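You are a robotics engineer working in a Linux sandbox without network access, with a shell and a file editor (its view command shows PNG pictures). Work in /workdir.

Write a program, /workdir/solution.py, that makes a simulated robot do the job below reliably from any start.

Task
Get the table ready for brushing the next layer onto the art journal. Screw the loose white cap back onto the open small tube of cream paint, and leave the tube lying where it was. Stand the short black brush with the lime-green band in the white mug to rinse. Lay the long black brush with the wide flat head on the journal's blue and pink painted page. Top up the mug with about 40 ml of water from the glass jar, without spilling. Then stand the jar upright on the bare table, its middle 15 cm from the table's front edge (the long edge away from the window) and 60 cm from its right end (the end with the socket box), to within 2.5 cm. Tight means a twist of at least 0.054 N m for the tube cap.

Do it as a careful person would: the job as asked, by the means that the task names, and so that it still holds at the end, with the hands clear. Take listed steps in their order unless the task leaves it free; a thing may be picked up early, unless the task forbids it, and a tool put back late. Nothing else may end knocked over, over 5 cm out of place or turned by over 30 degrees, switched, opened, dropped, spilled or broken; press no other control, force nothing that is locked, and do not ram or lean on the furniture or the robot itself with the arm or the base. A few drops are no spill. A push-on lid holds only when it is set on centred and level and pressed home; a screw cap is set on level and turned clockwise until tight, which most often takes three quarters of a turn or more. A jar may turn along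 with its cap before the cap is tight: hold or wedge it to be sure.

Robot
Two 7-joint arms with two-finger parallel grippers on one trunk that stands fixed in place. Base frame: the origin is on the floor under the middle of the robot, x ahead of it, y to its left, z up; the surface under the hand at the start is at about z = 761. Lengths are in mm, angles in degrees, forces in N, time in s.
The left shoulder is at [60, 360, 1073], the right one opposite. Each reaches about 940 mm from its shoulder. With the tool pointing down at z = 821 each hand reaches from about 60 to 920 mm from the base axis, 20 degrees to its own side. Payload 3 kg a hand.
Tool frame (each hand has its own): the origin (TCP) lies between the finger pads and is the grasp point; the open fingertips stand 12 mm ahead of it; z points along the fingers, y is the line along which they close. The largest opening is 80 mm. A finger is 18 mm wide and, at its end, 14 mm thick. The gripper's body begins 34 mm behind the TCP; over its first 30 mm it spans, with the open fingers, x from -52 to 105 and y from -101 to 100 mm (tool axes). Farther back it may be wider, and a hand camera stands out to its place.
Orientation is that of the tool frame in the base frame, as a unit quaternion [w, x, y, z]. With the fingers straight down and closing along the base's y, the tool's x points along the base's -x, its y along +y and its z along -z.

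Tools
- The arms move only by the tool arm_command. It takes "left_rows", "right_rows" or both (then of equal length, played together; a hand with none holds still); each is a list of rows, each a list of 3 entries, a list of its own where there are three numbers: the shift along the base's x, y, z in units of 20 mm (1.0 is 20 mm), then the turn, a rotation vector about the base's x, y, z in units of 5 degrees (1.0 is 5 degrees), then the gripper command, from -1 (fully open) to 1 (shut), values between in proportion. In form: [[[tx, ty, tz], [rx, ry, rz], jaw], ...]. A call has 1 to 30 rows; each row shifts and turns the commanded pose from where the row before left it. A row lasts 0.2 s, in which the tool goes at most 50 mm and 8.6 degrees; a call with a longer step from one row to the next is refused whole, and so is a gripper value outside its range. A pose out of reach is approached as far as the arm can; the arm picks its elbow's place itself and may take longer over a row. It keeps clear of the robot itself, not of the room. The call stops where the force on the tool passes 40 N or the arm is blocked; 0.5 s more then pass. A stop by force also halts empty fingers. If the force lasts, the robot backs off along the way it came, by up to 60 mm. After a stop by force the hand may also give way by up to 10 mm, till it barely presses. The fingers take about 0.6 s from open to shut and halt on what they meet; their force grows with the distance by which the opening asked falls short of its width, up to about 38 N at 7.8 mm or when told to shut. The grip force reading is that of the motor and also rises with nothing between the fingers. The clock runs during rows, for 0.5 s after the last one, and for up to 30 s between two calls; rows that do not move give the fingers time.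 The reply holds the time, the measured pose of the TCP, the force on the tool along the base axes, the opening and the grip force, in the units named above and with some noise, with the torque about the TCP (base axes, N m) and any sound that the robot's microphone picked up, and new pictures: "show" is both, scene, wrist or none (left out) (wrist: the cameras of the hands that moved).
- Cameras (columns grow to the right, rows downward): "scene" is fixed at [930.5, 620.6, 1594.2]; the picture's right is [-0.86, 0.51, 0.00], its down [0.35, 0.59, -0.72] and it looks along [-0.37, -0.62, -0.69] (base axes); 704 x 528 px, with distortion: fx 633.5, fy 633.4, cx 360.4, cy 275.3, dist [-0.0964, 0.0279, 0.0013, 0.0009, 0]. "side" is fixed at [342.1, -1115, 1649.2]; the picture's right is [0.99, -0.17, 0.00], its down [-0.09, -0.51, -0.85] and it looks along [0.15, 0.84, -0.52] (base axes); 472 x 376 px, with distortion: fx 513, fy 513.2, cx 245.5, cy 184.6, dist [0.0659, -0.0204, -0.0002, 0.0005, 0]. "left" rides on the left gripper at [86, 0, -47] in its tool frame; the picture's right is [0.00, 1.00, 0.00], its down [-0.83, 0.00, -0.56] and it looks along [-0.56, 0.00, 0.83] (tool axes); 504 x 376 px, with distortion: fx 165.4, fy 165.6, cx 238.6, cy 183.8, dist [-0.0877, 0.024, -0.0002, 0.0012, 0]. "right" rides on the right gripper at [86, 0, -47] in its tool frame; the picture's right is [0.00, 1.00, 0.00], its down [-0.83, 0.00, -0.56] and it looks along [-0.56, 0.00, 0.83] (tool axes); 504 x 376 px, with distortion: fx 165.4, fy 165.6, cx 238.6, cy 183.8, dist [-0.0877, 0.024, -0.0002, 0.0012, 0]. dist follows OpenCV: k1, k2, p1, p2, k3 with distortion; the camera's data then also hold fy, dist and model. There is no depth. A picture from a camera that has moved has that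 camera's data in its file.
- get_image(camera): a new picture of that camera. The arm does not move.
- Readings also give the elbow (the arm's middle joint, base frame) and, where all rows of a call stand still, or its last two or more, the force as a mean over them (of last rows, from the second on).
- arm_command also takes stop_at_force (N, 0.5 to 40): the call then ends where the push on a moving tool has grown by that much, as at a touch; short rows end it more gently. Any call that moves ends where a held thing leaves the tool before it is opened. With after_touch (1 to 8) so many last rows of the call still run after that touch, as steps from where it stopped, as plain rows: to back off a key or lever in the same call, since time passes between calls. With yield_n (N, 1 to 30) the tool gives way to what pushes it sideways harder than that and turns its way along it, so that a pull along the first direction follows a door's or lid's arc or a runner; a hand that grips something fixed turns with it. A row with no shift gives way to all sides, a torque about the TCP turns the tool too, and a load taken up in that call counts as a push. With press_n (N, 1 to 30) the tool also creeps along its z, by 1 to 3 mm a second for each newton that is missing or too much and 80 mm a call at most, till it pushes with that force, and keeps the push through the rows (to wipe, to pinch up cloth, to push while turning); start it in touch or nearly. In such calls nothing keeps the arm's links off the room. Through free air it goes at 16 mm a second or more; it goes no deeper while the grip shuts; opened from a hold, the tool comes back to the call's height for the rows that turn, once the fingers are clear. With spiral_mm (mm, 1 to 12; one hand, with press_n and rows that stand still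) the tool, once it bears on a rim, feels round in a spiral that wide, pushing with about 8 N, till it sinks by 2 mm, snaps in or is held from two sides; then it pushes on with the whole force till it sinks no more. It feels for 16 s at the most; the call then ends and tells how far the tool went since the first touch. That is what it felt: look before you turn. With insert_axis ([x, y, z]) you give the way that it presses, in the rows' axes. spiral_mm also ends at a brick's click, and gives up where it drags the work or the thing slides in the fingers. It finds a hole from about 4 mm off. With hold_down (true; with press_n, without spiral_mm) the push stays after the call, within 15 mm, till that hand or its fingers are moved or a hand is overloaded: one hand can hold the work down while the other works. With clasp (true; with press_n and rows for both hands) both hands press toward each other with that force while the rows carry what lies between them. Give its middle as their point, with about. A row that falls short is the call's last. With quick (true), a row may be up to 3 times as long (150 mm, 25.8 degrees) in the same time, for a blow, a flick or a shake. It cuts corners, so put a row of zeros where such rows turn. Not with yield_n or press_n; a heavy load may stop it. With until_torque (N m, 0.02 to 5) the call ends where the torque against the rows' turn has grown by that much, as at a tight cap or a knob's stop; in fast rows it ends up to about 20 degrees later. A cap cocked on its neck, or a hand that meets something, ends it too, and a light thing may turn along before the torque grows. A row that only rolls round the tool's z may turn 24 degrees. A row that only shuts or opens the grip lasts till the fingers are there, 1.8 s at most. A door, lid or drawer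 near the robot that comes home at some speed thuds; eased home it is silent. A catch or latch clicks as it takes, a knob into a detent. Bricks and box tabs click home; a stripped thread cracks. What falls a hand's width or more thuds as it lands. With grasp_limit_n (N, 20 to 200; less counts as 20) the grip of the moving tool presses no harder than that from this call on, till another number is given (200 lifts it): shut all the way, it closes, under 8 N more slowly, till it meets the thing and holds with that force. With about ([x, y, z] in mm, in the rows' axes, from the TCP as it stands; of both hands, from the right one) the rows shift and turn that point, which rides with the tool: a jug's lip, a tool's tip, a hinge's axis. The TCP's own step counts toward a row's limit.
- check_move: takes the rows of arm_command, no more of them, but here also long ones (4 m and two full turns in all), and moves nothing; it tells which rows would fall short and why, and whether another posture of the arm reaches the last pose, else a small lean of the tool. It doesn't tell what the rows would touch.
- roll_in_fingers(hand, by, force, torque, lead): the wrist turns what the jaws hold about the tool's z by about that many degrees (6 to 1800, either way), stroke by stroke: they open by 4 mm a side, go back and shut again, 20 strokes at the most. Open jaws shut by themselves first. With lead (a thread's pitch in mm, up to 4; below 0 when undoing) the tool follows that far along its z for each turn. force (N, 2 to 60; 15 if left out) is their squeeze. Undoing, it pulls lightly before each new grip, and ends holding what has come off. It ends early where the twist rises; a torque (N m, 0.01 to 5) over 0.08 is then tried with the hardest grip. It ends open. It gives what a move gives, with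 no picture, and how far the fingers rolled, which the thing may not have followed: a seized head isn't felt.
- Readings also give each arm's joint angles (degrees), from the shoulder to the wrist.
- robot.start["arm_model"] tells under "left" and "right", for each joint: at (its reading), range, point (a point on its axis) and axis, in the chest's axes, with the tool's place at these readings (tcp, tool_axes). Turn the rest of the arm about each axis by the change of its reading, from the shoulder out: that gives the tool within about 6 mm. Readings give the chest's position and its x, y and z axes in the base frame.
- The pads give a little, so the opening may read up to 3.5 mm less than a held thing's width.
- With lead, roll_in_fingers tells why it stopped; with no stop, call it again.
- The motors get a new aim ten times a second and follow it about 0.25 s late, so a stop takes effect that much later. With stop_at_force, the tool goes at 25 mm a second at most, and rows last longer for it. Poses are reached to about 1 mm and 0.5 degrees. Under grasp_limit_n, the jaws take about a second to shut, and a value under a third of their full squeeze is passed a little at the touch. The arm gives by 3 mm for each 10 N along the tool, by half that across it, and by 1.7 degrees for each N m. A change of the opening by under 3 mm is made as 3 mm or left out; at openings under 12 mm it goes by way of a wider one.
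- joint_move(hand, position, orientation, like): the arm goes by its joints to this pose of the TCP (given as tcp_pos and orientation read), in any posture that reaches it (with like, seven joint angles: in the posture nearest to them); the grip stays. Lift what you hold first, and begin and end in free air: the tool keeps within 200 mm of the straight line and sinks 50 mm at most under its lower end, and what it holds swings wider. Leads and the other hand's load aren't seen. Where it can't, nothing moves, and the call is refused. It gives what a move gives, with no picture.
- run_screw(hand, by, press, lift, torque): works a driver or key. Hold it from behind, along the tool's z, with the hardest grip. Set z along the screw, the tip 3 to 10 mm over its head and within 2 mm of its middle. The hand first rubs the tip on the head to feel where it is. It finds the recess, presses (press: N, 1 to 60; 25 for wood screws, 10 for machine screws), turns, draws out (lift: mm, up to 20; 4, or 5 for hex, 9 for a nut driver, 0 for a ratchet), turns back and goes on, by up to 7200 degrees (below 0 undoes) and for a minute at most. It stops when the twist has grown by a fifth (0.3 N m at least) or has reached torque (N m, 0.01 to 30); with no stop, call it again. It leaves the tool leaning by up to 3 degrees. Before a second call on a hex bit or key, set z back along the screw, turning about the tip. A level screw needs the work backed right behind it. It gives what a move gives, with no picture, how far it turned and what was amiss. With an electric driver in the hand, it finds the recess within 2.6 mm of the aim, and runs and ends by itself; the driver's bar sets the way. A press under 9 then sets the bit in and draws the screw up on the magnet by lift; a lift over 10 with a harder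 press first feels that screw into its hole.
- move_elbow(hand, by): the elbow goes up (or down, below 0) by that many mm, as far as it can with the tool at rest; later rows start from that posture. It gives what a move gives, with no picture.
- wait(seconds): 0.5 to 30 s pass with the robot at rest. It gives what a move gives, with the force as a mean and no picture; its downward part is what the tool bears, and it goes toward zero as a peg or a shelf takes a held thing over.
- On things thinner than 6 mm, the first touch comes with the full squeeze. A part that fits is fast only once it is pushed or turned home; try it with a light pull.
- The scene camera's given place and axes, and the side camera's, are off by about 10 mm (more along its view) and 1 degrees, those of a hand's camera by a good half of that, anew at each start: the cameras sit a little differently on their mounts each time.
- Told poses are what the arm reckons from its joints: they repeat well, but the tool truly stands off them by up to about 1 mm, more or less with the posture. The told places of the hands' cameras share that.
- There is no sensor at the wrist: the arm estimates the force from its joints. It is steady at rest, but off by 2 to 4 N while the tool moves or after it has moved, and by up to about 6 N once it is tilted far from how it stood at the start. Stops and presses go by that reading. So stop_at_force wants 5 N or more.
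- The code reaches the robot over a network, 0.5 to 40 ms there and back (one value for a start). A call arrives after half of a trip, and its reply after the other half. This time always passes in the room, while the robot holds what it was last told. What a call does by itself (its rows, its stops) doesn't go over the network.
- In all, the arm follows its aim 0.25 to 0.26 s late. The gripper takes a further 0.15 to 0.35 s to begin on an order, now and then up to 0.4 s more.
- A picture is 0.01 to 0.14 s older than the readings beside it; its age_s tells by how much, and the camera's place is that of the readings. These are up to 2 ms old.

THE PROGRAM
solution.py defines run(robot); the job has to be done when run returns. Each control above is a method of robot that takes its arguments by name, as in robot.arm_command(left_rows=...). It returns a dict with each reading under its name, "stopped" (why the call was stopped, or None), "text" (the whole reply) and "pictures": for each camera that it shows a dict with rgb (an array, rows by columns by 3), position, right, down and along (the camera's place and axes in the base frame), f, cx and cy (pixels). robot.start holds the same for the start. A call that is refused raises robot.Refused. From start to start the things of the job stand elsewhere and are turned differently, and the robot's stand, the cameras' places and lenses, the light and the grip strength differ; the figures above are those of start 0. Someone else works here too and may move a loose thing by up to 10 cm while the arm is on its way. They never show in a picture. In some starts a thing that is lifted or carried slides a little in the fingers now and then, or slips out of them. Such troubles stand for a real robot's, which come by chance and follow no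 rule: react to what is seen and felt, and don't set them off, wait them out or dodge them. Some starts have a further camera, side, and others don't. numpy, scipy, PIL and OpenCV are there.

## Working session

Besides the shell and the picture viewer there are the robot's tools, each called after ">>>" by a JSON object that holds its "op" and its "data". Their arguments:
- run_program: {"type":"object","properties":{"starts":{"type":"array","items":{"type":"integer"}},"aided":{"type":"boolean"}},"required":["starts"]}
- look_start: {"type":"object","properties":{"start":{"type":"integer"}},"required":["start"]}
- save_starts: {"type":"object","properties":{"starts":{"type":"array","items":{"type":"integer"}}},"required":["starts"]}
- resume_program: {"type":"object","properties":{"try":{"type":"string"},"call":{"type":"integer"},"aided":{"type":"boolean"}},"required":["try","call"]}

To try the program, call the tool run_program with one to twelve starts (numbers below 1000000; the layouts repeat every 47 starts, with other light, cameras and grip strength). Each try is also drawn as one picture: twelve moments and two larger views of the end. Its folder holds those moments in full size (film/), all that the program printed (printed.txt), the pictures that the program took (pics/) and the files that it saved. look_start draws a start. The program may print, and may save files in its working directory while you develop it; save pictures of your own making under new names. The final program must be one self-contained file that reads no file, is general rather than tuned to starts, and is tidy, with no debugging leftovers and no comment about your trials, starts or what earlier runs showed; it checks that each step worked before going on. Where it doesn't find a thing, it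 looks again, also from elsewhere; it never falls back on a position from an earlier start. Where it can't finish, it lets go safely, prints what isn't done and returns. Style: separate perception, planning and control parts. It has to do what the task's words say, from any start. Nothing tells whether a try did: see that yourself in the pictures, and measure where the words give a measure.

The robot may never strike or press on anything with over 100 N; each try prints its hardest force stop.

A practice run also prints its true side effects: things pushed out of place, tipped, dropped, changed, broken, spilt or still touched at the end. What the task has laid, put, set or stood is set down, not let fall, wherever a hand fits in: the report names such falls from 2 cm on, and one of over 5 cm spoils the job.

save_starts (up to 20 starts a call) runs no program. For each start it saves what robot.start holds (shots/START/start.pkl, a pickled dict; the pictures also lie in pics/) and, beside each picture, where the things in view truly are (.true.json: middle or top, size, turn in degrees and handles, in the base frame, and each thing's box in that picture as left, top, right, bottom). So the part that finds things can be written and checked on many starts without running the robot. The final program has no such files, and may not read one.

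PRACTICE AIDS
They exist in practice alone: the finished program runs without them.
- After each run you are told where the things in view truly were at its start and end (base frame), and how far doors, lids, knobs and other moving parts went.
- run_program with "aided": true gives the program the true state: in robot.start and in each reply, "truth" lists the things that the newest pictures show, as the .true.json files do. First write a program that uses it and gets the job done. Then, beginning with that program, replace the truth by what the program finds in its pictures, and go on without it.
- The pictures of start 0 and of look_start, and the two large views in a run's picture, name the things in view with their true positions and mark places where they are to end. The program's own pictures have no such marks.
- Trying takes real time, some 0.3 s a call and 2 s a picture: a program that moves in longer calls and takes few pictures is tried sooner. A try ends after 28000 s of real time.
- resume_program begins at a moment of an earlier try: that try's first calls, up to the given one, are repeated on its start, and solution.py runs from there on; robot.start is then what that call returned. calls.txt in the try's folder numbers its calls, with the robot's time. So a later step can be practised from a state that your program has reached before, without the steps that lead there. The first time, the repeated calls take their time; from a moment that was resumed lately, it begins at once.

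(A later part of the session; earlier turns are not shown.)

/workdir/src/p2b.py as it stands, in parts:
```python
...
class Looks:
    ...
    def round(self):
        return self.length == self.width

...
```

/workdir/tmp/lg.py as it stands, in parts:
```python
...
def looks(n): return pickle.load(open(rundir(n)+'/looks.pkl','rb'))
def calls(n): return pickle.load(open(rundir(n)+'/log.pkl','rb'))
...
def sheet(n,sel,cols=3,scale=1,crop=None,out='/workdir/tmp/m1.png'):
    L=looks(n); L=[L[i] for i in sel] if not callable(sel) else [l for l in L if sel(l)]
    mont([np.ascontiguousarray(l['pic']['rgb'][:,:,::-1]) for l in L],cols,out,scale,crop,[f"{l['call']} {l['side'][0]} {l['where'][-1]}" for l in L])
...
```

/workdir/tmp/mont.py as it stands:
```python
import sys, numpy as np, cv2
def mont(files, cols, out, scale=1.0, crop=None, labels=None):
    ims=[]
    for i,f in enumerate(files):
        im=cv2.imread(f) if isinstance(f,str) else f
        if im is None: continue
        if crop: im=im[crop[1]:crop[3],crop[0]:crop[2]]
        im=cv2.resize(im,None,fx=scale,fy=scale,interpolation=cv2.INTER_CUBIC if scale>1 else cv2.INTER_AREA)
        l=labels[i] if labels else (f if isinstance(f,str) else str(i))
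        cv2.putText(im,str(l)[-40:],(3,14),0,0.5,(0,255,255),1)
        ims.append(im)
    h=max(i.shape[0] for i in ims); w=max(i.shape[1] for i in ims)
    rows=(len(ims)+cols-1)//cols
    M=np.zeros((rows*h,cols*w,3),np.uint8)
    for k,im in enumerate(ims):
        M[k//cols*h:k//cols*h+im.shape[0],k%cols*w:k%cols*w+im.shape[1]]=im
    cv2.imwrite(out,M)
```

>>> {"op": "resume_program", "data": {"try": "025_start11", "call": 72, "aided": true}}

```text
start 11: the program ran to its end; ended at 129 s after 8 calls; force stops 0; side effects: jar tipped; spilled 24 ml or g; jar is still touched; something was spilt; picture: runs/026_start11/film.png
truly, at the start (base frame, mm): small cream paint tube middle [430.0, 80.0, 772.0], turned -90.0 degrees; lime-banded brush middle [866.0, -156.0, 766.0], turned -175.0 degrees; rinsing mug middle [915.0, -24.0, 810.0], turned -179.0 degrees; wide flat brush middle [624.0, -295.0, 767.0], turned 23.0 degrees; art journal middle [667.0, 22.0, 766.0], turned -89.0 degrees; water jar middle [818.0, -267.0, 825.0], turned 16.0 degrees; table front top [345.0, 0.0, 760.0], turned -90.0 degrees; clip lever middle [670.0, 101.0, 777.0], turned to -1.5 degrees (shut -31.0, open 30.0); large pink paint tube middle [682.0, 187.0, 774.0], turned -82.0 degrees; tube cap middle [743.0, 158.0, 779.0], turned 100.0 degrees; bulldog clip middle [669.0, 110.0, 769.0], turned -89.0 degrees; large peach paint tube middle [686.0, 240.0, 774.0], turned -90.0 degrees; nozzle cap middle [774.0, 201.0, 783.0], turned -82.0 degrees; nozzle cap middle [780.0, 240.0, 783.0], turned -90.0 degrees; painted page middle [667.0, 23.0, 771.0], turned to -0.0 degrees (shut 0.0, open 180.0); small red paint tube middle [808.0, 170.0, 770.0],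 turned 100.0 degrees
truly, at the end (base frame, mm): small cream paint tube middle [430.0, 80.0, 772.0], turned -90.0 degrees; lime-banded brush middle [866.0, -156.0, 766.0], turned -175.0 degrees; rinsing mug middle [915.0, -24.0, 810.0], turned -179.0 degrees; wide flat brush middle [624.0, -295.0, 767.0], turned 23.0 degrees; art journal middle [667.0, 22.0, 766.0], turned -89.0 degrees; water jar middle [806.0, 122.0, 903.0], turned 34.0 degrees; table front top [345.0, 0.0, 760.0], turned -90.0 degrees; small red paint tube middle [808.0, 170.0, 770.0], turned 100.0 degrees; tube cap middle [743.0, 158.0, 779.0], turned 100.0 degrees; nozzle cap middle [774.0, 201.0, 783.0], turned -82.0 degrees; plastic scraper card middle [818.0, 42.0, 761.0], turned -83.0 degrees; nozzle cap middle [780.0, 240.0, 783.0], turned -90.0 degrees; clip lever middle [670.0, 101.0, 777.0], turned to -1.5 degrees (shut -31.0, open 30.0); large pink paint tube middle [682.0, 187.0, 774.0], turned -82.0 degrees; bulldog clip middle [669.0, 110.0, 769.0], turned -89.0 degrees; painted page middle [667.0, 23.0, 771.0], turned to -0.0 degrees (shut 0.0, open 180.0)
truly, parts that move: clip lever turns from -31 (shut) to 30 (open) degrees: -1.5 at the start, -1.5 to -1.5 on the way, -1.5 at the end; painted page turns from 0 (shut) to 180 (open) degrees: -0 at the start, -0 to -0 on the way, -0 at the end; wooden bristle brush bristles turns from -45 (shut) to 45 (open) degrees: 0 at the start, 0 to 0 on the way, 0 at the end; cream paint dab slides from 0 (shut) to 1 (open) mm: -0 at the start, -0 to -0 on the way, -0 at the end; peach paint dab slides from 0 (shut) to 1 (open) mm: -0 at the start, -0 to -0 on the way, -0 at the end; pink paint dab slides from 0 (shut) to 1 (open) mm: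 -0 at the start, -0 to -0 on the way, -0 at the end; red paint dab slides from 0 (shut) to 1 (open) mm: -0 at the start, -0 to -0 on the way, -0 at the end; wide flat brush bristles turns from -45 (shut) to 45 (open) degrees: 0.1 at the start, 0.1 to 0.1 on the way, 0.1 at the end
every row is in reach
asked [14.95 11.45 -0.25] got [14.8 11.6 -0.5] 1.2000000000000028 [2.7, 76.4, 44.6, 59.3, -70.7, 4.5, -79.3] [11.0, 69.2, 28.8, 56.7, -87.2, 6.1, -63.3]
[]
[14.8 11.6 -0.5] [2.7, 76.4, 44.6, 59.2, -70.7, 4.5, -79.3] 20.0 71.8
[14.8 11.6 -0.5] [2.7, 76.3, 44.6, 59.2, -70.7, 4.5, -79.3] 19.4 71.8
```

```bash
cd /workdir; python - <<'E'
import sys; sys.path.insert(0,'tmp')
from lg import *
for n,side in [('25_11','right'),('25_63','right'),('25_49','left'),('24_0','right')]:
    print(n)
    for c,name,k,r in calls(n):
        for x in r.get('truth') or []:
            if x['name']=='water jar' and c>(55 if n[:2]=='25' else 200) and name=='get_image':
                R=Rot.from_quat(np.roll(r[side+'_orientation'],-1)).as_matrix(); p=np.array(r[side+'_tcp_pos'])
                print(c,(R.T@(np.array(x['centre'])-p)).round(1),'tilt',x['tilt'],'toolx tilt',np.degrees(np.arccos(R[2,0])).round(1),{k:v for k,v in x.items() if k not in('name','centre','tilt','box')})
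E
grep -n "JAR_" src/p1_geometry.py src/p2*.py | head -20
```

```text
25_11
src/p1_geometry.py:23:JAR_FROM_FRONT, JAR_FROM_RIGHT = 150.0, 600.0
src/p1_geometry.py:30:JAR_RADIUS, JAR_NECK, JAR_HEIGHT = 35.5, 31.5, 128.0
src/p1_geometry.py:31:JAR_RINGS = ((29.3, 126.6, 1.5), (31.6, 118.8, 1.2), (31.1, 113.7, 1.4))
src/p1_geometry.py:33:JAR_BORE = ((4.0, 33.0), (94.0, 33.0), (111.0, 28.0), (128.0, 28.0))
src/p1_geometry.py:40:JAR_LIP = np.array([JAR_BORE[-1][1], 0.0, JAR_HEIGHT])
src/p2b.py:92:    for radius, z, thickness in JAR_RINGS:
src/p2b.py:97:        cues.append(Cue(more, less, GLASS, 1.5 if z == JAR_RINGS[0][1] else 0.5))
src/p2b.py:102:    radii = np.full(6, JAR_RADIUS)
src/p2b.py:105:            border(base[..., 0] * JAR_RADIUS + UP * 5, base[..., 0], DARK * 2, gap, 0.6)] + glass_ring_cues(eye, gap)
src/p2c.py:29:    end = table_edge(views, front.point(TABLE - 1, -JAR_FROM_FRONT) + heading(front.yaw + 90) * 350, np.array([front.yaw + 90]), 220, 700)
src/p2c.py:30:    return end and Spot(*end.point(0.0, -JAR_FROM_RIGHT)[:2])
src/p2c.py:87:                                 for name, radius, top in (("mug", MUG_RADIUS, MUG_HEIGHT), ("jar", JAR_RADIUS, JAR_HEIGHT))])
src/p2c.py:88:    keep = (heights > 12) & (cells > [scene.jar_goal.x - JAR_FROM_FRONT + 40, scene.jar_goal.y - JAR_FROM_RIGHT]).all(-1)
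src/p2d.py:61:        for radius, z, thickness in JAR_RINGS:Traceback (most recent call last):
  File "<stdin>", line 8, in <module>
KeyError: 'right_orientation'
```

```bash
cd /workdir; python - <<'E'
import sys; sys.path.insert(0,'tmp')
from lg import *
for n,side in [('25_11','right'),('25_63','right'),('25_49','left'),('24_0','right')]:
    print(n)
    for l in looks(n):
        for x in l['truth'] or []:
            if x['name']=='water jar' and l['call']>(55 if n[:2]=='25' else 200):
                P=l['pose']; R=P[:3,:3]; p=P[:3,3]
                print(l['call'],(R.T@(np.array(x['centre'])-p)).round(1),'tilt',x['tilt'],'toolx tilt',np.degrees(np.arccos(R[2,0])).round(1),{k:v for k,v in x.items() if k not in('name','centre','tilt','box')} if l['call']<65 else '')
E
sed -n 1,60p src/p1_geometry.py
```

```text
25_11
64 [-18.2   0.8   9.9] tilt 1 toolx tilt 14.0 {'size': [73.0, 71.0, 128.0], 'yaw': 36.0, 'foot_top_z': [795.0, 924.0]}
66 [-18.2   0.8   9.9] tilt 1 toolx tilt 14.0 
68 [-18.2   0.8   9.9] tilt 1 toolx tilt 14.0 
72 [-17.9   0.8  11.7] tilt 53 toolx tilt 63.1 
77 [-18.1   1.3  11.8] tilt 5 toolx tilt 14.1 
79 [-18.    0.4  12. ] tilt 5 toolx tilt 14.1 
81 [-18.    0.4  12.1] tilt 5 toolx tilt 14.1 
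84 [-18.3   0.5  11. ] tilt 2 toolx tilt 14.0 
86 [-18.3   0.5  11. ] tilt 2 toolx tilt 14.0 
88 [-18.3   0.5  11. ] tilt 2 toolx tilt 14.0 
25_63
64 [-18.2  -0.4   9.6] tilt 0 toolx tilt 13.8 {'size': [73.0, 71.0, 128.0], 'yaw': -129.0, 'foot_top_z': [795.0, 923.0]}
66 [-18.2  -0.4   9.6] tilt 0 toolx tilt 13.8 
68 [-18.2  -0.4   9.6] tilt 0 toolx tilt 13.8 
72 [-18.1  -0.7  10. ] tilt 54 toolx tilt 61.9 
77 [-17.9  -1.1  10.3] tilt 1 toolx tilt 13.8 
79 [-17.9  -1.1  10.3] tilt 1 toolx tilt 13.8 
81 [-17.9  -1.1  10.3] tilt 1 toolx tilt 13.8 
84 [-18.   -0.5  10.6] tilt 1 toolx tilt 14.2 
86 [-18.   -0.5  10.6] tilt 1 toolx tilt 14.2 
88 [-18.   -0.5  10.6] tilt 1 toolx tilt 14.2 
25_49
56 [-35.2   0.3  54.9] tilt 0 toolx tilt 0.3 {'size': [73.0, 71.0, 128.0], 'yaw': 54.0, 'foot_top_z': [761.0, 889.0]}
65 [-20.1   0.6   2.2] tilt 0 toolx tilt 0.2 
67 [-20.1   0.6   2.2] tilt 0 toolx tilt 0.2 
69 [-20.1   0.6   2.2] tilt 0 toolx tilt 0.2 
73 [-20.4  -0.    2.5] tilt 58 toolx tilt 57.3 
78 [-20.7   0.    2.3] tilt 1 toolx tilt 0.4 
80 [-20.7   0.    2.3] tilt 1 toolx tilt 0.4 
82 [-20.7   0.    2.3] tilt 1 toolx tilt 0.4 
85 [-20.6   0.3   2.3] tilt 0 toolx tilt 0.1 
87 [-20.6   0.3   2.3] tilt 0 toolx tilt 0.1 
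89 [-20.6   0.3   2.3] tilt 0 toolx tilt 0.1 
24_0
204 [-20.3   1.    4.4] tilt 1 toolx tilt 0.1 
207 [-19.8  -0.    4.3] tilt 1 toolx tilt 0.0 
209 [-19.8  -0.    4.3] tilt 1 toolx tilt 0.0 
211 [-19.8  -0.    4.3] tilt 1 toolx tilt 0.0 
214 [-21.    0.1   4.6] tilt 19 toolx tilt 19.6 
217 [-21.5   0.7   5. ] tilt 58 toolx tilt 58.6 
221 [-20.3   0.5   5.2] tilt 20 toolx tilt 20.1 
224 [-20.2   0.    4.6] tilt 1 toolx tilt 0.2 
226 [-20.2   0.    4.6] tilt 1 toolx tilt 0.3 
228 [-20.2  -0.1   4.6] tilt 1 toolx tilt 0.2 
231 [-20.9   0.1   4.6] tilt 19 toolx tilt 19.7 
234 [-21.2   0.8   4.6] tilt 61 toolx tilt 61.6 
238 [-20.7   0.2   5.2] tilt 19 toolx tilt 20.1 
241 [-20.7   0.1   5.3] tilt 1 toolx tilt 0.3 
243 [-20.7   0.1   5.3] tilt 1 toolx tilt 0.3 
245 [-20.7   0.1   5.3] tilt 1 toolx tilt 0.3 
249 [-20.3  -0.    5.1] tilt 1 toolx tilt 0.3 
256 [-36.3   0.   58.3] tilt 0 toolx tilt 0.0 
259 [-131.3   -0.7   57.9] tilt 0 toolx tilt 0.2 
"""Gets the table ready for the next layer of the art journal.

The file has four parts: shared geometry, perception (pictures to measurements), planning
(measurements to tool routes) and control (routes to robot calls, with a check after each step).
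Lengths are in mm, angles in degrees, volumes in ml; poses are 4x4 matrices in the base frame.
"""
import copy
import itertools
from dataclasses import dataclass, field, replace

import cv2
import numpy as np
from scipy import ndimage
from scipy.optimize import brentq, least_squares
from scipy.spatial import cKDTree
from scipy.spatial.transform import Rotation

# ======================================================================================
# The job, the things and shared geometry
# ======================================================================================

POUR_ML = 40.0
JAR_FROM_FRONT, JAR_FROM_RIGHT = 150.0, 600.0
CAP_TORQUE, CAP_LEAD = 0.1, 3.0
TABLE = 761.0

CAP_RADIUS, CAP_HEIGHT = 18.0, 19.0
TUBE_LENGTH, TUBE_RADIUS, TUBE_SLOPE = 132.0, 17.5, 7.5
MUG_RADIUS, MUG_BORE, MUG_HEIGHT, MUG_FLOOR, MUG_HANDLE = 43.0, 39.0, 97.0, 7.0, 76.0
JAR_RADIUS, JAR_NECK, JAR_HEIGHT = 35.5, 31.5, 128.0
JAR_RINGS = ((29.3, 126.6, 1.5), (31.6, 118.8, 1.2), (31.1, 113.7, 1.4))
WATER_RADIUS = 33.0
JAR_BORE = ((4.0, 33.0), (94.0, 33.0), (111.0, 28.0), (128.0, 28.0))
PAGE_LENGTH, PAGE_WIDTH, PAGE_HEIGHT = 210.0, 148.0, 10.0
BRUSH_LENGTH = {"short brush": 174.0, "long brush": 230.0}
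BRUSH_RADIUS = {"short brush": 3.5, "long brush": 5.0}

SIDES = ("left", "right")
UP = np.array([0.0, 0.0, 1.0])
JAR_LIP = np.array([JAR_BORE[-1][1], 0.0, JAR_HEIGHT])
TOOL_DOWN = np.diag([-1.0, 1.0, -1.0])
CAMERA_ON_TOOL = np.array([86.0, 0.0, -47.0])


@dataclass(frozen=True)
class Spot:
    """Where a thing is on the table. The yaw points to its neck, bristles or handle."""
    x: float
    y: float
    yaw: float = 0.0

    @property
    def along(self):
        return heading(self.yaw)

    def point(self, z, ahead=0.0):
        return np.array([self.x, self.y, 0.0]) + np.multiply.outer(z, UP) + np.multiply.outer(ahead, self.along)

    def distance(self, other):
        return float(np.hypot(self.x - other.x, self.y - other.y))
```

```bash
cd /workdir; python - <<'E'
import sys; sys.path.insert(0,'tmp')
from lg import *
sheet('25_11',lambda l:l['call'] in (68,72,77,84),cols=2,scale=2,crop=(90,20,400,330))
E
cat tmp/mont.py; cat tmp/t13.py; sed -n 1,159p src/p2a.py | grep -n "def \|^class "; sed -n 1,110p src/p2b.py
```

```text
import sys, numpy as np, cv2
def mont(files, cols, out, scale=1.0, crop=None, labels=None):
    ims=[]
    for i,f in enumerate(files):
        im=cv2.imread(f) if isinstance(f,str) else f
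        if im is None: continue
        if crop: im=im[crop[1]:crop[3],crop[0]:crop[2]]
        im=cv2.resize(im,None,fx=scale,fy=scale,interpolation=cv2.INTER_CUBIC if scale>1 else cv2.INTER_AREA)
        l=labels[i] if labels else (f if isinstance(f,str) else str(i))
        cv2.putText(im,str(l)[-40:],(3,14),0,0.5,(0,255,255),1)
        ims.append(im)
    h=max(i.shape[0] for i in ims); w=max(i.shape[1] for i in ims)
    rows=(len(ims)+cols-1)//cols
    M=np.zeros((rows*h,cols*w,3),np.uint8)
    for k,im in enumerate(ims):
        M[k//cols*h:k//cols*h+im.shape[0],k%cols*w:k%cols*w+im.shape[1]]=im
    cv2.imwrite(out,M)
import sys; sys.path.insert(0,'/workdir/dev')
from pv import *
import pv
warnings.simplefilter('ignore')
if len(sys.argv)>1: pv.WATER_RADIUS=float(sys.argv[1])
for r in RUNS+['22_16','22_30']:
    S=Set(r); ii=[i for i,l in enumerate(S.L) if l['where'][-1]=='pour_and_set_jar']
    if len(ii)<3: continue
    tool=S.L[ii[0]]['pose']; pitch=min([76,83,90],key=lambda p:abs(p-np.degrees(np.arccos(-tool[2,2])))); held=jar_grips(0.,float(pitch)); out=[r,pitch]
    T=S.spots(ii[0]-1)['jar']
    for i in (ii[0]-2,ii[0]-1):
        v=S.view(i); J,s=fitted([v],'jar',T,None); b,q,w=water_level(v,shifted(frame_of(J),UP*TABLE)); out.append('%.1f %.2f/%.2f'%(b[2],q,w))
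    for i in ii+[ii[-1]+1]:
        v=S.view(i); h,s,b=find_held_jar(v,held); b,q,w=water_level(v,v.tool@np.linalg.inv(h)); out.append('| %.1f[%.1f,%.1f] %.2f/%.2f'%(b[2],b[0],b[1],q,w))
    print(*out)
9:class Camera:
15:class View:
18:    def __init__(self, camera, picture, tool, opening):
27:    def place(self, mount):
31:    def adjust(self):
43:    def outline_mask(self, points, margin=0):
53:    def blank(self, points, margin=4):
56:    def project(self, points):
67:    def bearings(self, pixels):
72:    def on_plane(self, bearings, z):
76:    def colours(self, points):
83:    def sharpness(self, points):
89:def blurred(image, sigma):
96:def texture(view, points):
102:def peak_offset(before, peak, after):
106:def matched_patches(first, second, reach, half=9):
123:def calibrate(views):
131:    def misfit(state):
151:def balance_colours(views):


# ---- how the things look. A tone weighs the three colours so that the expected contrast comes to about 1.

DARK, PALE, GLASS, YELLOW = np.array([[-0.45, -0.45, 0], [-1.4, 0, 2.8], [-3.0, 0, 5], [1.0, 3, -4]])
GREEN, LIME, PINK, BLUE, VIOLET, TAN = np.array([[-6.0, 6, 0], [-0.5, 2, -1.5], [2.0, -4, 2], [-2.5, 0, 2.5], [0, -4, 4.0], [-3.0, 8, -5]])
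X_AXIS, Y_AXIS = np.eye(3)[:2]


@dataclass
class Cue:
    """Pairs of points in a thing's frame. The first of each pair shows more of the tone than the second."""
    more: np.ndarray
    less: np.ndarray
    tone: np.ndarray
    weight: float = 1.0


def points_at(x, y, z):
    return np.stack(combinations(*map(np.atleast_1d, (x, y, z))), -1).astype(float)


def border(points, outward, tone, gap, weight=1.0):
    return Cue(points - gap * outward, points + gap * outward, tone, weight)


def flanks(eye, centres, widths, depths, tone, gap, weight=1.0):
    """Both outlines of a rod as the eye sees them; its half width lies along y."""
    outward = unit(np.cross(centres[-1] - centres[0], centres - eye))
    reach = np.sqrt(widths ** 2 * outward[..., 1] ** 2 + depths ** 2 * (1 - outward[..., 1] ** 2))[..., None]
    more, less = (np.concatenate([centres + outward * offset, centres - outward * offset], -2)
                  for offset in ((reach - gap).clip(0), reach + gap))
    return Cue(more, less, tone, weight)


def drum_outline(eye, radius, height):
    """The outline of an upright cylinder, and the level directions away from it."""
    outward = ring(1, 0, 32)
    facing = ((eye - outward * radius) * outward).sum(-1, keepdims=True) > 0
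    return outward * radius + UP * height * ~facing, outward


def cap_cues(eye, gap):
    return [border(*drum_outline(eye, CAP_RADIUS - 0.3, CAP_HEIGHT - 1.5), PALE, gap),
            Cue(ring(9, CAP_HEIGHT), ring(CAP_RADIUS + 12, 6), PALE, 0.5)]


def tube_cues(eye, gap):
    along = np.linspace(-61, 46, 14)
    centres = along[:, None] * [1, 0, np.tan(np.radians(TUBE_SLOPE))] + UP * 10.5
    widths, depths = np.interp(along, [-65, 50], [23, TUBE_RADIUS]), np.interp(along, [-53, 0, 50], [1, 11.5, TUBE_RADIUS])
    stripe = points_at([-25, -10, 5, 20], -10, 0) + np.outer([14, 19, 23, 27], UP)
    return [flanks(eye, centres[:7], widths[:7], depths[:7], PALE, gap), flanks(eye, centres[7:], widths[7:], depths[7:], PALE, gap),
            border(points_at(-65, np.linspace(-20, 20, 7), 1.5), -X_AXIS, PALE, gap),
            Cue(stripe, stripe * [1, -1, 1], TAN, 0.4)]


def handle_cue(eye, along, radii, height, gap):
    radii = np.interp(along, *radii)
    return flanks(eye, points_at(along, 0, height), radii, radii, DARK, gap, 2.0)


def lime_band_cues(eye, gap, stop, height=4.5):
    """The short brush's handle, from its end up to the stop."""
    band = points_at([-80, -77, -74], 0, height)
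    return [handle_cue(eye, np.linspace(-66, stop, 12), ([-87, 15, 42], [2.8, 4.6, 4.2]), height, gap),
            Cue(band, band + X_AXIS * 17, LIME), border(points_at(-70.5, 0, height + 1.5), X_AXIS, LIME, gap, 0.3)]


def short_brush_cues(eye, gap):
    return lime_band_cues(eye, gap, 38) + [border(points_at(42, [-1, 1], 7), X_AXIS, DARK, gap, 0.5),
                                           Cue(points_at(83, [-2, 2], 5), points_at(60, [-1, 1], 6), PINK, 0.5)]


def long_brush_cues(eye, gap):
    along = np.r_[np.linspace(-110, -2, 12), 34, 41, 48]
    head = points_at(109, [-6, -2, 2, 6], 7)
    return [handle_cue(eye, along, ([-115, -10, 53], [3, 5.8, 5]), 6, gap),
            border(points_at([-115, 53], 0, 8), np.outer([-1, 1], X_AXIS), DARK, gap, 0.7),
            Cue(np.vstack([head, head]), np.vstack([head - X_AXIS * 16, head + X_AXIS * 17]), DARK)]


def mug_cues(eye, gap):
    outward = ring(1, 0, 40)
    return [Cue(ring(MUG_BORE - gap, MUG_HEIGHT, 40), ring(MUG_BORE + min(gap, 2), MUG_HEIGHT, 40), DARK, 2.0),
            Cue(outward * 26 + UP * MUG_HEIGHT, ring(MUG_BORE + 2, MUG_HEIGHT, 40), DARK)]


def glass_ring_cues(eye, gap):
    """The bright rings of the jar's rim and thread."""
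    cues = []
    for radius, z, thickness in JAR_RINGS:
        centres = ring(radius, z, 32)
        outward = unit(np.cross(np.cross(UP, centres), centres - eye))
        more, less = (np.concatenate([centres + outward * offset, centres - outward * offset], -2)
                      for offset in (max(thickness - gap, 0), thickness + gap))
        cues.append(Cue(more, less, GLASS, 1.5 if z == JAR_RINGS[0][1] else 0.5))
    return cues


def jar_cues(eye, gap):
    radii = np.full(6, JAR_RADIUS)
    base = turn(UP, yaw_of(eye[..., 0, :]))[..., None, :, :] @ heading(np.linspace(-60, 60, 12))[..., None]
    return [flanks(eye, points_at(0, 0, np.linspace(12, 48, 6)), radii, radii, DARK * 2, gap),
            border(base[..., 0] * JAR_RADIUS + UP * 5, base[..., 0], DARK * 2, gap, 0.6)] + glass_ring_cues(eye, gap)


def page_cues(eye, gap):
    along, top = np.linspace(-95, 95, 20), PAGE_HEIGHT
    sides, ends = points_at(along, [-PAGE_WIDTH / 2, PAGE_WIDTH / 2], top), points_at([-PAGE_LENGTH / 2, PAGE_LENGTH / 2], np.linspace(-70, 70, 15), top)
```

View /workdir/tmp/m1.png

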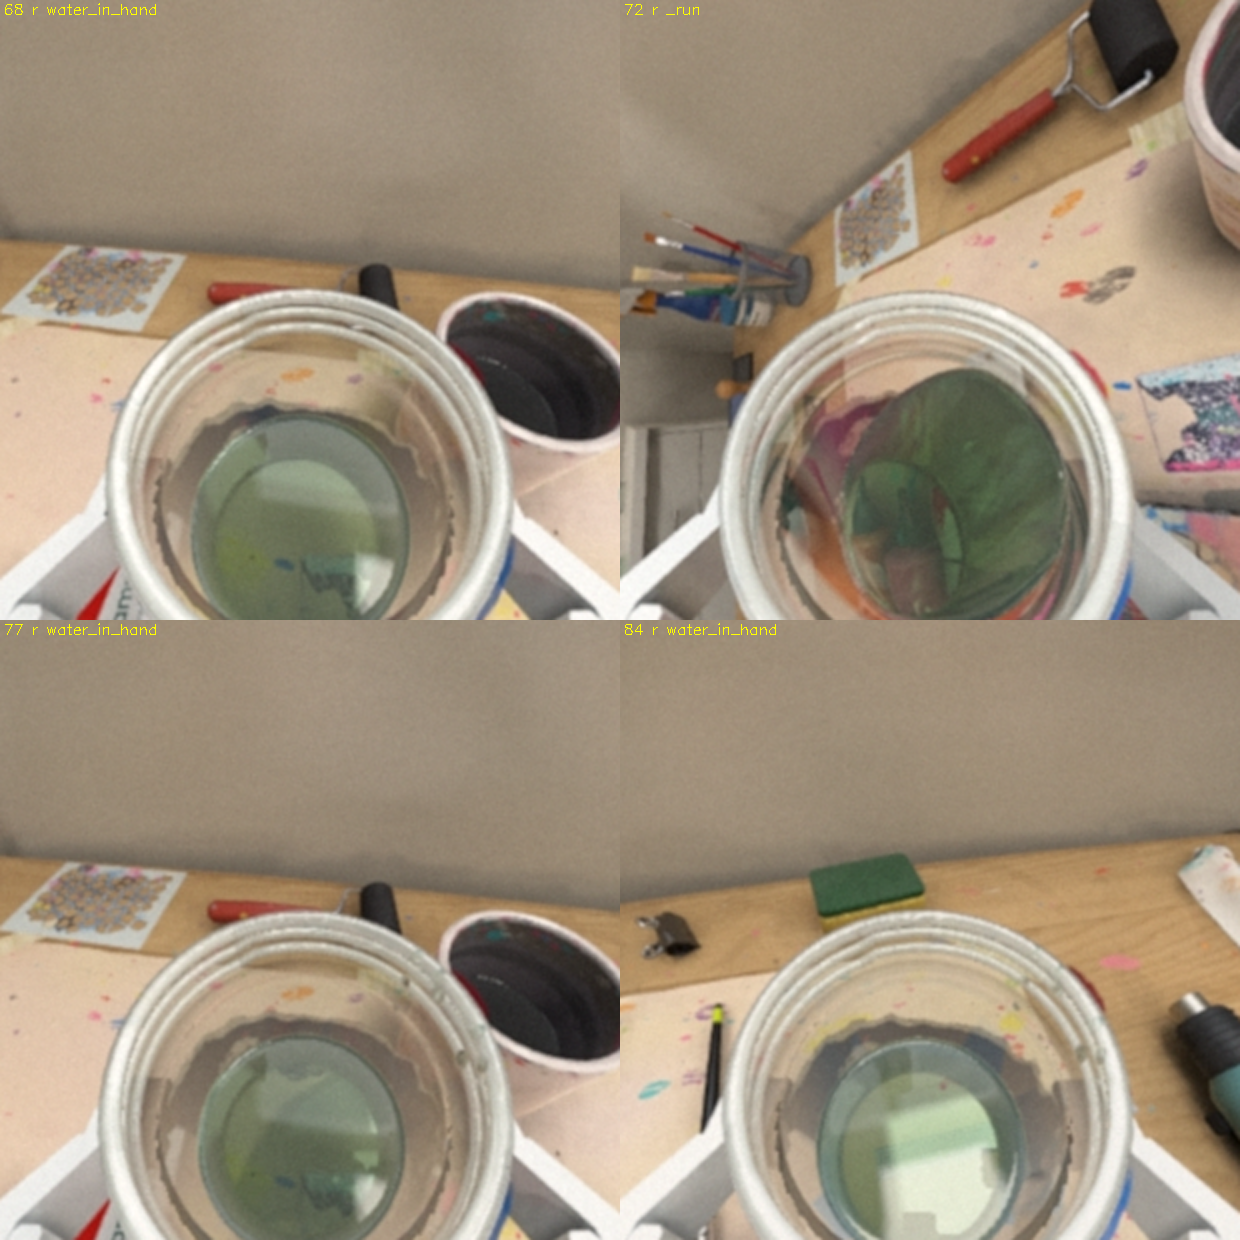

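```bash
cd /workdir; cat dev/pv.py; sed -n '/^def evidence/,/^def fitted/p' src/p2b.py; sed -n '/^def climb/,/^$/p' src/p*.py; sed -n '/^class View/,/^def blurred/p' src/p2a.py
```

```text
import sys,pickle,os,time,glob,warnings
os.environ['OMP_NUM_THREADS']='1'; os.environ['OPENBLAS_NUM_THREADS']='1'
sys.path.insert(0,'/workdir/tmp')
from lg import looks,calls,rundir,index,sheet
from mont import mont
__name__='pv'; sys.modules.setdefault('pv',sys.modules.get('pv'))
for f in ['p1_geometry.py']+sorted(os.path.basename(x) for x in glob.glob('/workdir/src/p2?.py')):
    exec(compile(open('/workdir/src/'+f).read(),f,'exec'))
exec(compile(open('/workdir/src/p3_planning.py').read(),'p3','exec')); exec(open('/workdir/dev/truthscene.py').read())
np.set_printoptions(linewidth=220,suppress=True,precision=2)
RUNS=['15_5','17_11','17_16','17_30','23_47','23_49','23_54','23_56','23_60','23_66']
class Set:
    def __init__(s,run,fresh=False):
        s.run=run; s.L=looks(run); s.cams={'left':Camera(),'right':Camera()}
        f=f'/workdir/tmp/cal_{run}.pkl'
        if os.path.exists(f) and not fresh:
            d=pickle.load(open(f,'rb')); s.table=d['table']
            for k in s.cams: s.cams[k].mount,s.cams[k].cast=d[k]
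        else:
            V=[s.view(i) for i in range(11)]; calibrate(V); balance_colours(V); s.table=761
            pickle.dump({'table':s.table}|{k:(c.mount,c.cast) for k,c in s.cams.items()},open(f,'wb'))
        s.log=calls(run)
    def view(s,i):
        l=s.L[i]; return View(s.cams[l['side']],l['pic'],l['pose'],l['width'])
    def survey(s): return [s.view(i) for i in range(11)]
    def truth(s,i):
        T={}
        for c,n,k,r in s.log:
            if c>s.L[i]['call']: break
            for t in r.get('truth') or []:
                n=t['name']
                if n=='tube cap' and not(33<max(t['size'])<40 and min(t['size'])>17 and sorted(t['size'])[1]>33): continue
                T[n]=t
        return T
    def spots(s,i=10): return spots_from_truth(list(s.truth(i).values()))
    def where(s,*names): return [i for i,l in enumerate(s.L) if all(n in l['where'] for n in names)]
def show(x): return np.ascontiguousarray(np.nan_to_num(np.exp(x[...,:3])-12).clip(0,255).astype(np.uint8)[...,::-1])
def bgr(v): return np.ascontiguousarray((np.exp(v.raw)-12).clip(0,255).astype(np.uint8)[...,::-1])
def top(x): return np.ascontiguousarray(x[::-1,::-1])
def heat(x,lo,hi): return cv2.applyColorMap((np.nan_to_num((x-lo)/(hi-lo)).clip(0,1)*255).astype(np.uint8),cv2.COLORMAP_TURBO)
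def crop(v,points,size=200,margin=1.25,draw=()):
    uv=v.project(np.asarray(points,float).reshape(-1,3)); uv=uv[np.isfinite(uv[:,0])]
    if not len(uv): return np.zeros((size,size,3),np.uint8)
    c=(uv.max(0)+uv.min(0))/2; h=min(260,max(8,np.ptp(uv,axis=0).max()/2*margin)); k=size/2/h
    M=np.array([[k,0,size/2-k*c[0]],[0,k,size/2-k*c[1]]]); im=cv2.warpAffine(bgr(v),M,(size,size),flags=cv2.INTER_CUBIC)
    for pts,col in draw:
        for p in v.project(np.asarray(pts,float).reshape(-1,3)):
            if np.isfinite(p[0]) and abs(p).max()<2000: cv2.circle(im,tuple(np.rint((M@[*p,1])).astype(int).tolist()),1,col,-1)
    return im
M1='/workdir/tmp/m1.png'
def evidence(views, cues, frames, spread=0.0):
    """How well the views bear out the cues in each of the frames, from -1 to 1, and the share of them that is seen."""
    total = weight = seen = 0.0
    for view in views:
        eye = carried(np.linalg.inv(frames), view.centre[None])
        pixel = float(np.linalg.norm(eye, axis=-1).mean()) / view.matrix[0, 0]
        parts = cues(eye, max(spread, 1.1 * pixel))
        pairs = [np.stack(np.broadcast_arrays(carried(frames, cue.more), carried(frames, cue.less))) for cue in parts]
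        more, less = view.colours(np.concatenate(pairs, -2))
        counts = [pair.shape[-2] for pair in pairs]
        support = np.tanh(((more - less) * np.repeat([cue.tone for cue in parts], counts, 0)).sum(-1))
        shares = np.isfinite(support) * np.repeat([cue.weight / count for cue, count in zip(parts, counts)], counts)
        total = total + (np.nan_to_num(support) * shares).sum(-1) / pixel ** 2
        weight = weight + shares.sum(-1) / pixel ** 2
        seen = np.maximum(seen, shares.sum(-1) / sum(cue.weight for cue in parts))
    return total / np.maximum(weight, 1e-9) * np.minimum(1, seen / 0.4), seen


def climb(score, start, scales, steps):
    """Pattern search for the best parameters, by ever smaller steps; score takes parameter sets and the step."""
    best = np.array(start, float)
    moves = np.stack(combinations(*[[0.0, -scale, scale] if scale else [0.0] for scale in scales]), -1)
    for step in steps:
        for _ in range(4):
            choice = int(np.argmax(score(best + moves * step, step)))
            best = best + moves[choice] * step
            if not choice:
                break
    return best


def top_view(views, grid, z, tone):
    """The tone that most views show on a level plane, each view taken against its own surroundings."""
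    points = grid.points(z)
    layers = np.array([np.where(view.sharpness(points) > 0.14, view.colours(points) @ tone, np.nan) for view in views], np.float32)
    coarse = [blurred(layer[::6, ::6], 10 / grid.step) for layer in layers]
    layers -= [cv2.resize(np.nan_to_num(layer, nan=np.nan_to_num(layer).sum() / max(np.isfinite(layer).sum(), 1)), grid.shape[::-1])
               for layer in coarse]
    return median_of(layers)


def median_of(layers):
    """The median along the first axis, leaving out what is not a number."""
    ordered, count = np.sort(layers, 0), np.isfinite(layers).sum(0)[None]
    return sum(np.take_along_axis(ordered, index.clip(0), 0)[0] for index in ((count - 1) // 2, count // 2)) / 2


def likely_spots(views, looks, grid, floor, count):
    """The places and turns at which the thing's patch stands out most in the top view."""
    image = np.nan_to_num(top_view(views, grid, floor + looks.height, looks.tone)).clip(-1.2, 1.2)
    reach = int((np.hypot(looks.length / 2, looks.width / 2 + looks.aside) + looks.surround) / grid.step) + 1
    offsets = np.moveaxis(np.mgrid[-reach:reach + 1, -reach:reach + 1], 0, -1) * grid.step
    yaws, responses = [0.0] if looks.round else np.arange(0, 180, min(8, 35 * looks.width / looks.length + 1.5)), []
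    for yaw in yaws:
        inner, outer = ((0.5 - (looks.outside(offsets, yaw) - margin) / grid.step).clip(0, 1) for margin in (0, looks.surround))
        kernel = inner / inner.sum() - (outer - inner) / (outer - inner).sum()
        responses.append(cv2.filter2D(image, -1, kernel, borderType=cv2.BORDER_CONSTANT))
    best, turns, places, spots = np.max(responses, 0), np.argmax(responses, 0), grid.points(0)[..., :2], []
    for _ in range(count):
        cell = np.unravel_index(best.argmax(), best.shape)
        yaw = yaws[turns[cell]]
        spots += [Spot(*(places[cell] - looks.ahead * heading(way)[:2]), wrap(way)) for way in [yaw, yaw + 180][:2 - looks.round]]
        offsets = places - places[cell]
        best[(looks.outside(offsets, yaw) < 5) | (np.linalg.norm(offsets, axis=-1) < 15)] = -np.inf
    return spots


def resting_frames(name, places, page):
    """Frames of a thing at places given as x, y and yaw. It may lie on the journal, and a brush may lean on it."""
    frames = pose(places * [1, 1, 0] + UP * TABLE, turn(UP, places[:, 2]))
    if page is None or name in ("page", "mug", "jar"):
        return frames
    along = np.linspace(-0.5, 0.5, 21) * BRUSH_LENGTH.get(name, 0.0)
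    over = on_page(page, carried(frames.mean(0), np.outer(along, X_AXIS)), -2)
    if over[10] or not over.any():
        return shifted(frames, UP * PAGE_HEIGHT * over[10])
    edge = along[over][np.abs(along[over]).argmin()]
    slope = PAGE_HEIGHT / (edge + np.sign(edge) * along[-1])
    return frames @ pose(UP * abs(slope) * along[-1], turn(-Y_AXIS, np.degrees(slope)))


def fitted(views, name, spot, page, steps=(3.0, 1.5, 0.7, 0.3)):
def climb(score, start, scales, steps):
    """Pattern search for the best parameters, by ever smaller steps; score takes parameter sets and the step."""
    best = np.array(start, float)
    moves = np.stack(combinations(*[[0.0, -scale, scale] if scale else [0.0] for scale in scales]), -1)
    for step in steps:
        for _ in range(4):
            choice = int(np.argmax(score(best + moves * step, step)))
            best = best + moves[choice] * step
            if not choice:
                break
    return best

class View:
    """A picture from a hand's camera, as logarithms of brightness, with the geometry to read it at 3D points."""

    def __init__(self, camera, picture, tool, opening):
        self.camera, self.tool, self.opening = camera, tool, opening
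        self.matrix = np.array([[picture["f"], 0, picture["cx"]], [0, picture["fy"], picture["cy"]], [0, 0, 1.0]])
        self.distortion = np.array(picture["dist"], float)
        axes = np.transpose([picture["right"], picture["down"], picture["along"]])
        self.told = pose(picture["position"], Rotation.from_matrix(axes).as_matrix())
        self.raw = np.log(picture["rgb"].astype(np.float32) + 12)
        self.adjust()

    def place(self, mount):
        self.pose = self.told @ pose(mount[:3], rotation(mount[3:]))
        self.centre = self.pose[:3, 3]

    def adjust(self):
        """Applies what is known of the camera, and blanks out the gripper."""
        self.place(self.camera.mount)
        self.image = np.dstack([self.raw - self.camera.cast, np.zeros(self.raw.shape[:2], np.float32)]).astype(np.float32)
        self.image[:2] = self.image[-2:] = self.image[:, :2] = self.image[:, -2:] = np.nan
        for side in (-1, 1):
            pad, link = ([(x, side * (self.opening / 2 + y), z) for x in (-11, 11) for y, z in outline]
                         for outline in (((-1, 13), (15, 13), (-1, -12), (19, -12)), ((2, -10), (19, -10), (10, -36), (42, -36))))
            self.blank(carried(self.tool, np.array(pad)))
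            self.blank(carried(self.tool, np.array(link)))
        self.image[int(self.project(carried(self.tool, np.array([[14.0, 0, -33]])))[0, 1]) - 8:] = np.nan

    def outline_mask(self, points, margin=0):
        mask = np.zeros(self.raw.shape[:2], np.uint8)
        pixels = self.project(points).reshape(-1, 2)
        pixels = pixels[np.isfinite(pixels[:, 0])]
        if len(pixels) > 2:
            hull = cv2.convexHull(np.rint(pixels).astype(np.int32))
            cv2.fillConvexPoly(mask, hull, 1)
            cv2.polylines(mask, [hull], True, 1, 2 * margin + 1)
        return mask > 0

    def blank(self, points, margin=4):
        self.image[self.outline_mask(points, margin)] = np.nan

    def project(self, points):
        """Pixels of points in the base frame; not a number for points behind the camera or far aside."""
        local = (points - self.centre) @ self.pose[:3, :3]
        depth = np.where(local[..., 2] > 0.35 * np.hypot(local[..., 0], local[..., 1]), local[..., 2], np.nan)
        x, y = local[..., 0] / depth, local[..., 1] / depth
        k1, k2, p1, p2, k3 = self.distortion
        r2 = x * x + y * y
        radial = 1 + r2 * (k1 + r2 * (k2 + r2 * k3))
        bent = np.stack([x * radial + 2 * p1 * x * y + p2 * (r2 + 2 * x * x), y * radial + p1 * (r2 + 2 * y * y) + 2 * p2 * x * y], -1)
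        return bent * self.matrix.diagonal()[:2] + self.matrix[:2, 2]

    def bearings(self, pixels):
        """Directions of the pixels in the camera's own frame."""
        flat = cv2.undistortPointsIter(np.asarray(pixels, float).reshape(-1, 1, 2), self.matrix, self.distortion, None, None, (3, 40, 1e-9))
        return np.hstack([flat[:, 0], np.ones((len(flat), 1))])

    def on_plane(self, bearings, z):
        rays = bearings @ self.pose[:3, :3].T
        return self.centre + rays * ((z - self.centre[2]) / rays[:, 2])[:, None]

    def colours(self, points):
        """The picture's colours at the points; not a number where they are hidden or out of view."""
        pixels = np.nan_to_num(self.project(points), nan=-9.0).astype(np.float32).reshape(-1, 2)
        padded = np.resize(pixels, (len(pixels) // 1000 + 1, 1000, 2))
        values = cv2.remap(self.image, padded, None, cv2.INTER_LINEAR, borderValue=(np.nan,) * 4)
        return values.reshape(-1, 4)[:len(pixels), :3].reshape(points.shape)

    def sharpness(self, points):
        """Pixels for each mm of a level surface at the points, in the worse direction."""
        offset = self.centre - points
        return self.matrix[0, 0] * offset[..., 2] / (offset ** 2).sum(-1)


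def blurred(image, sigma):
```

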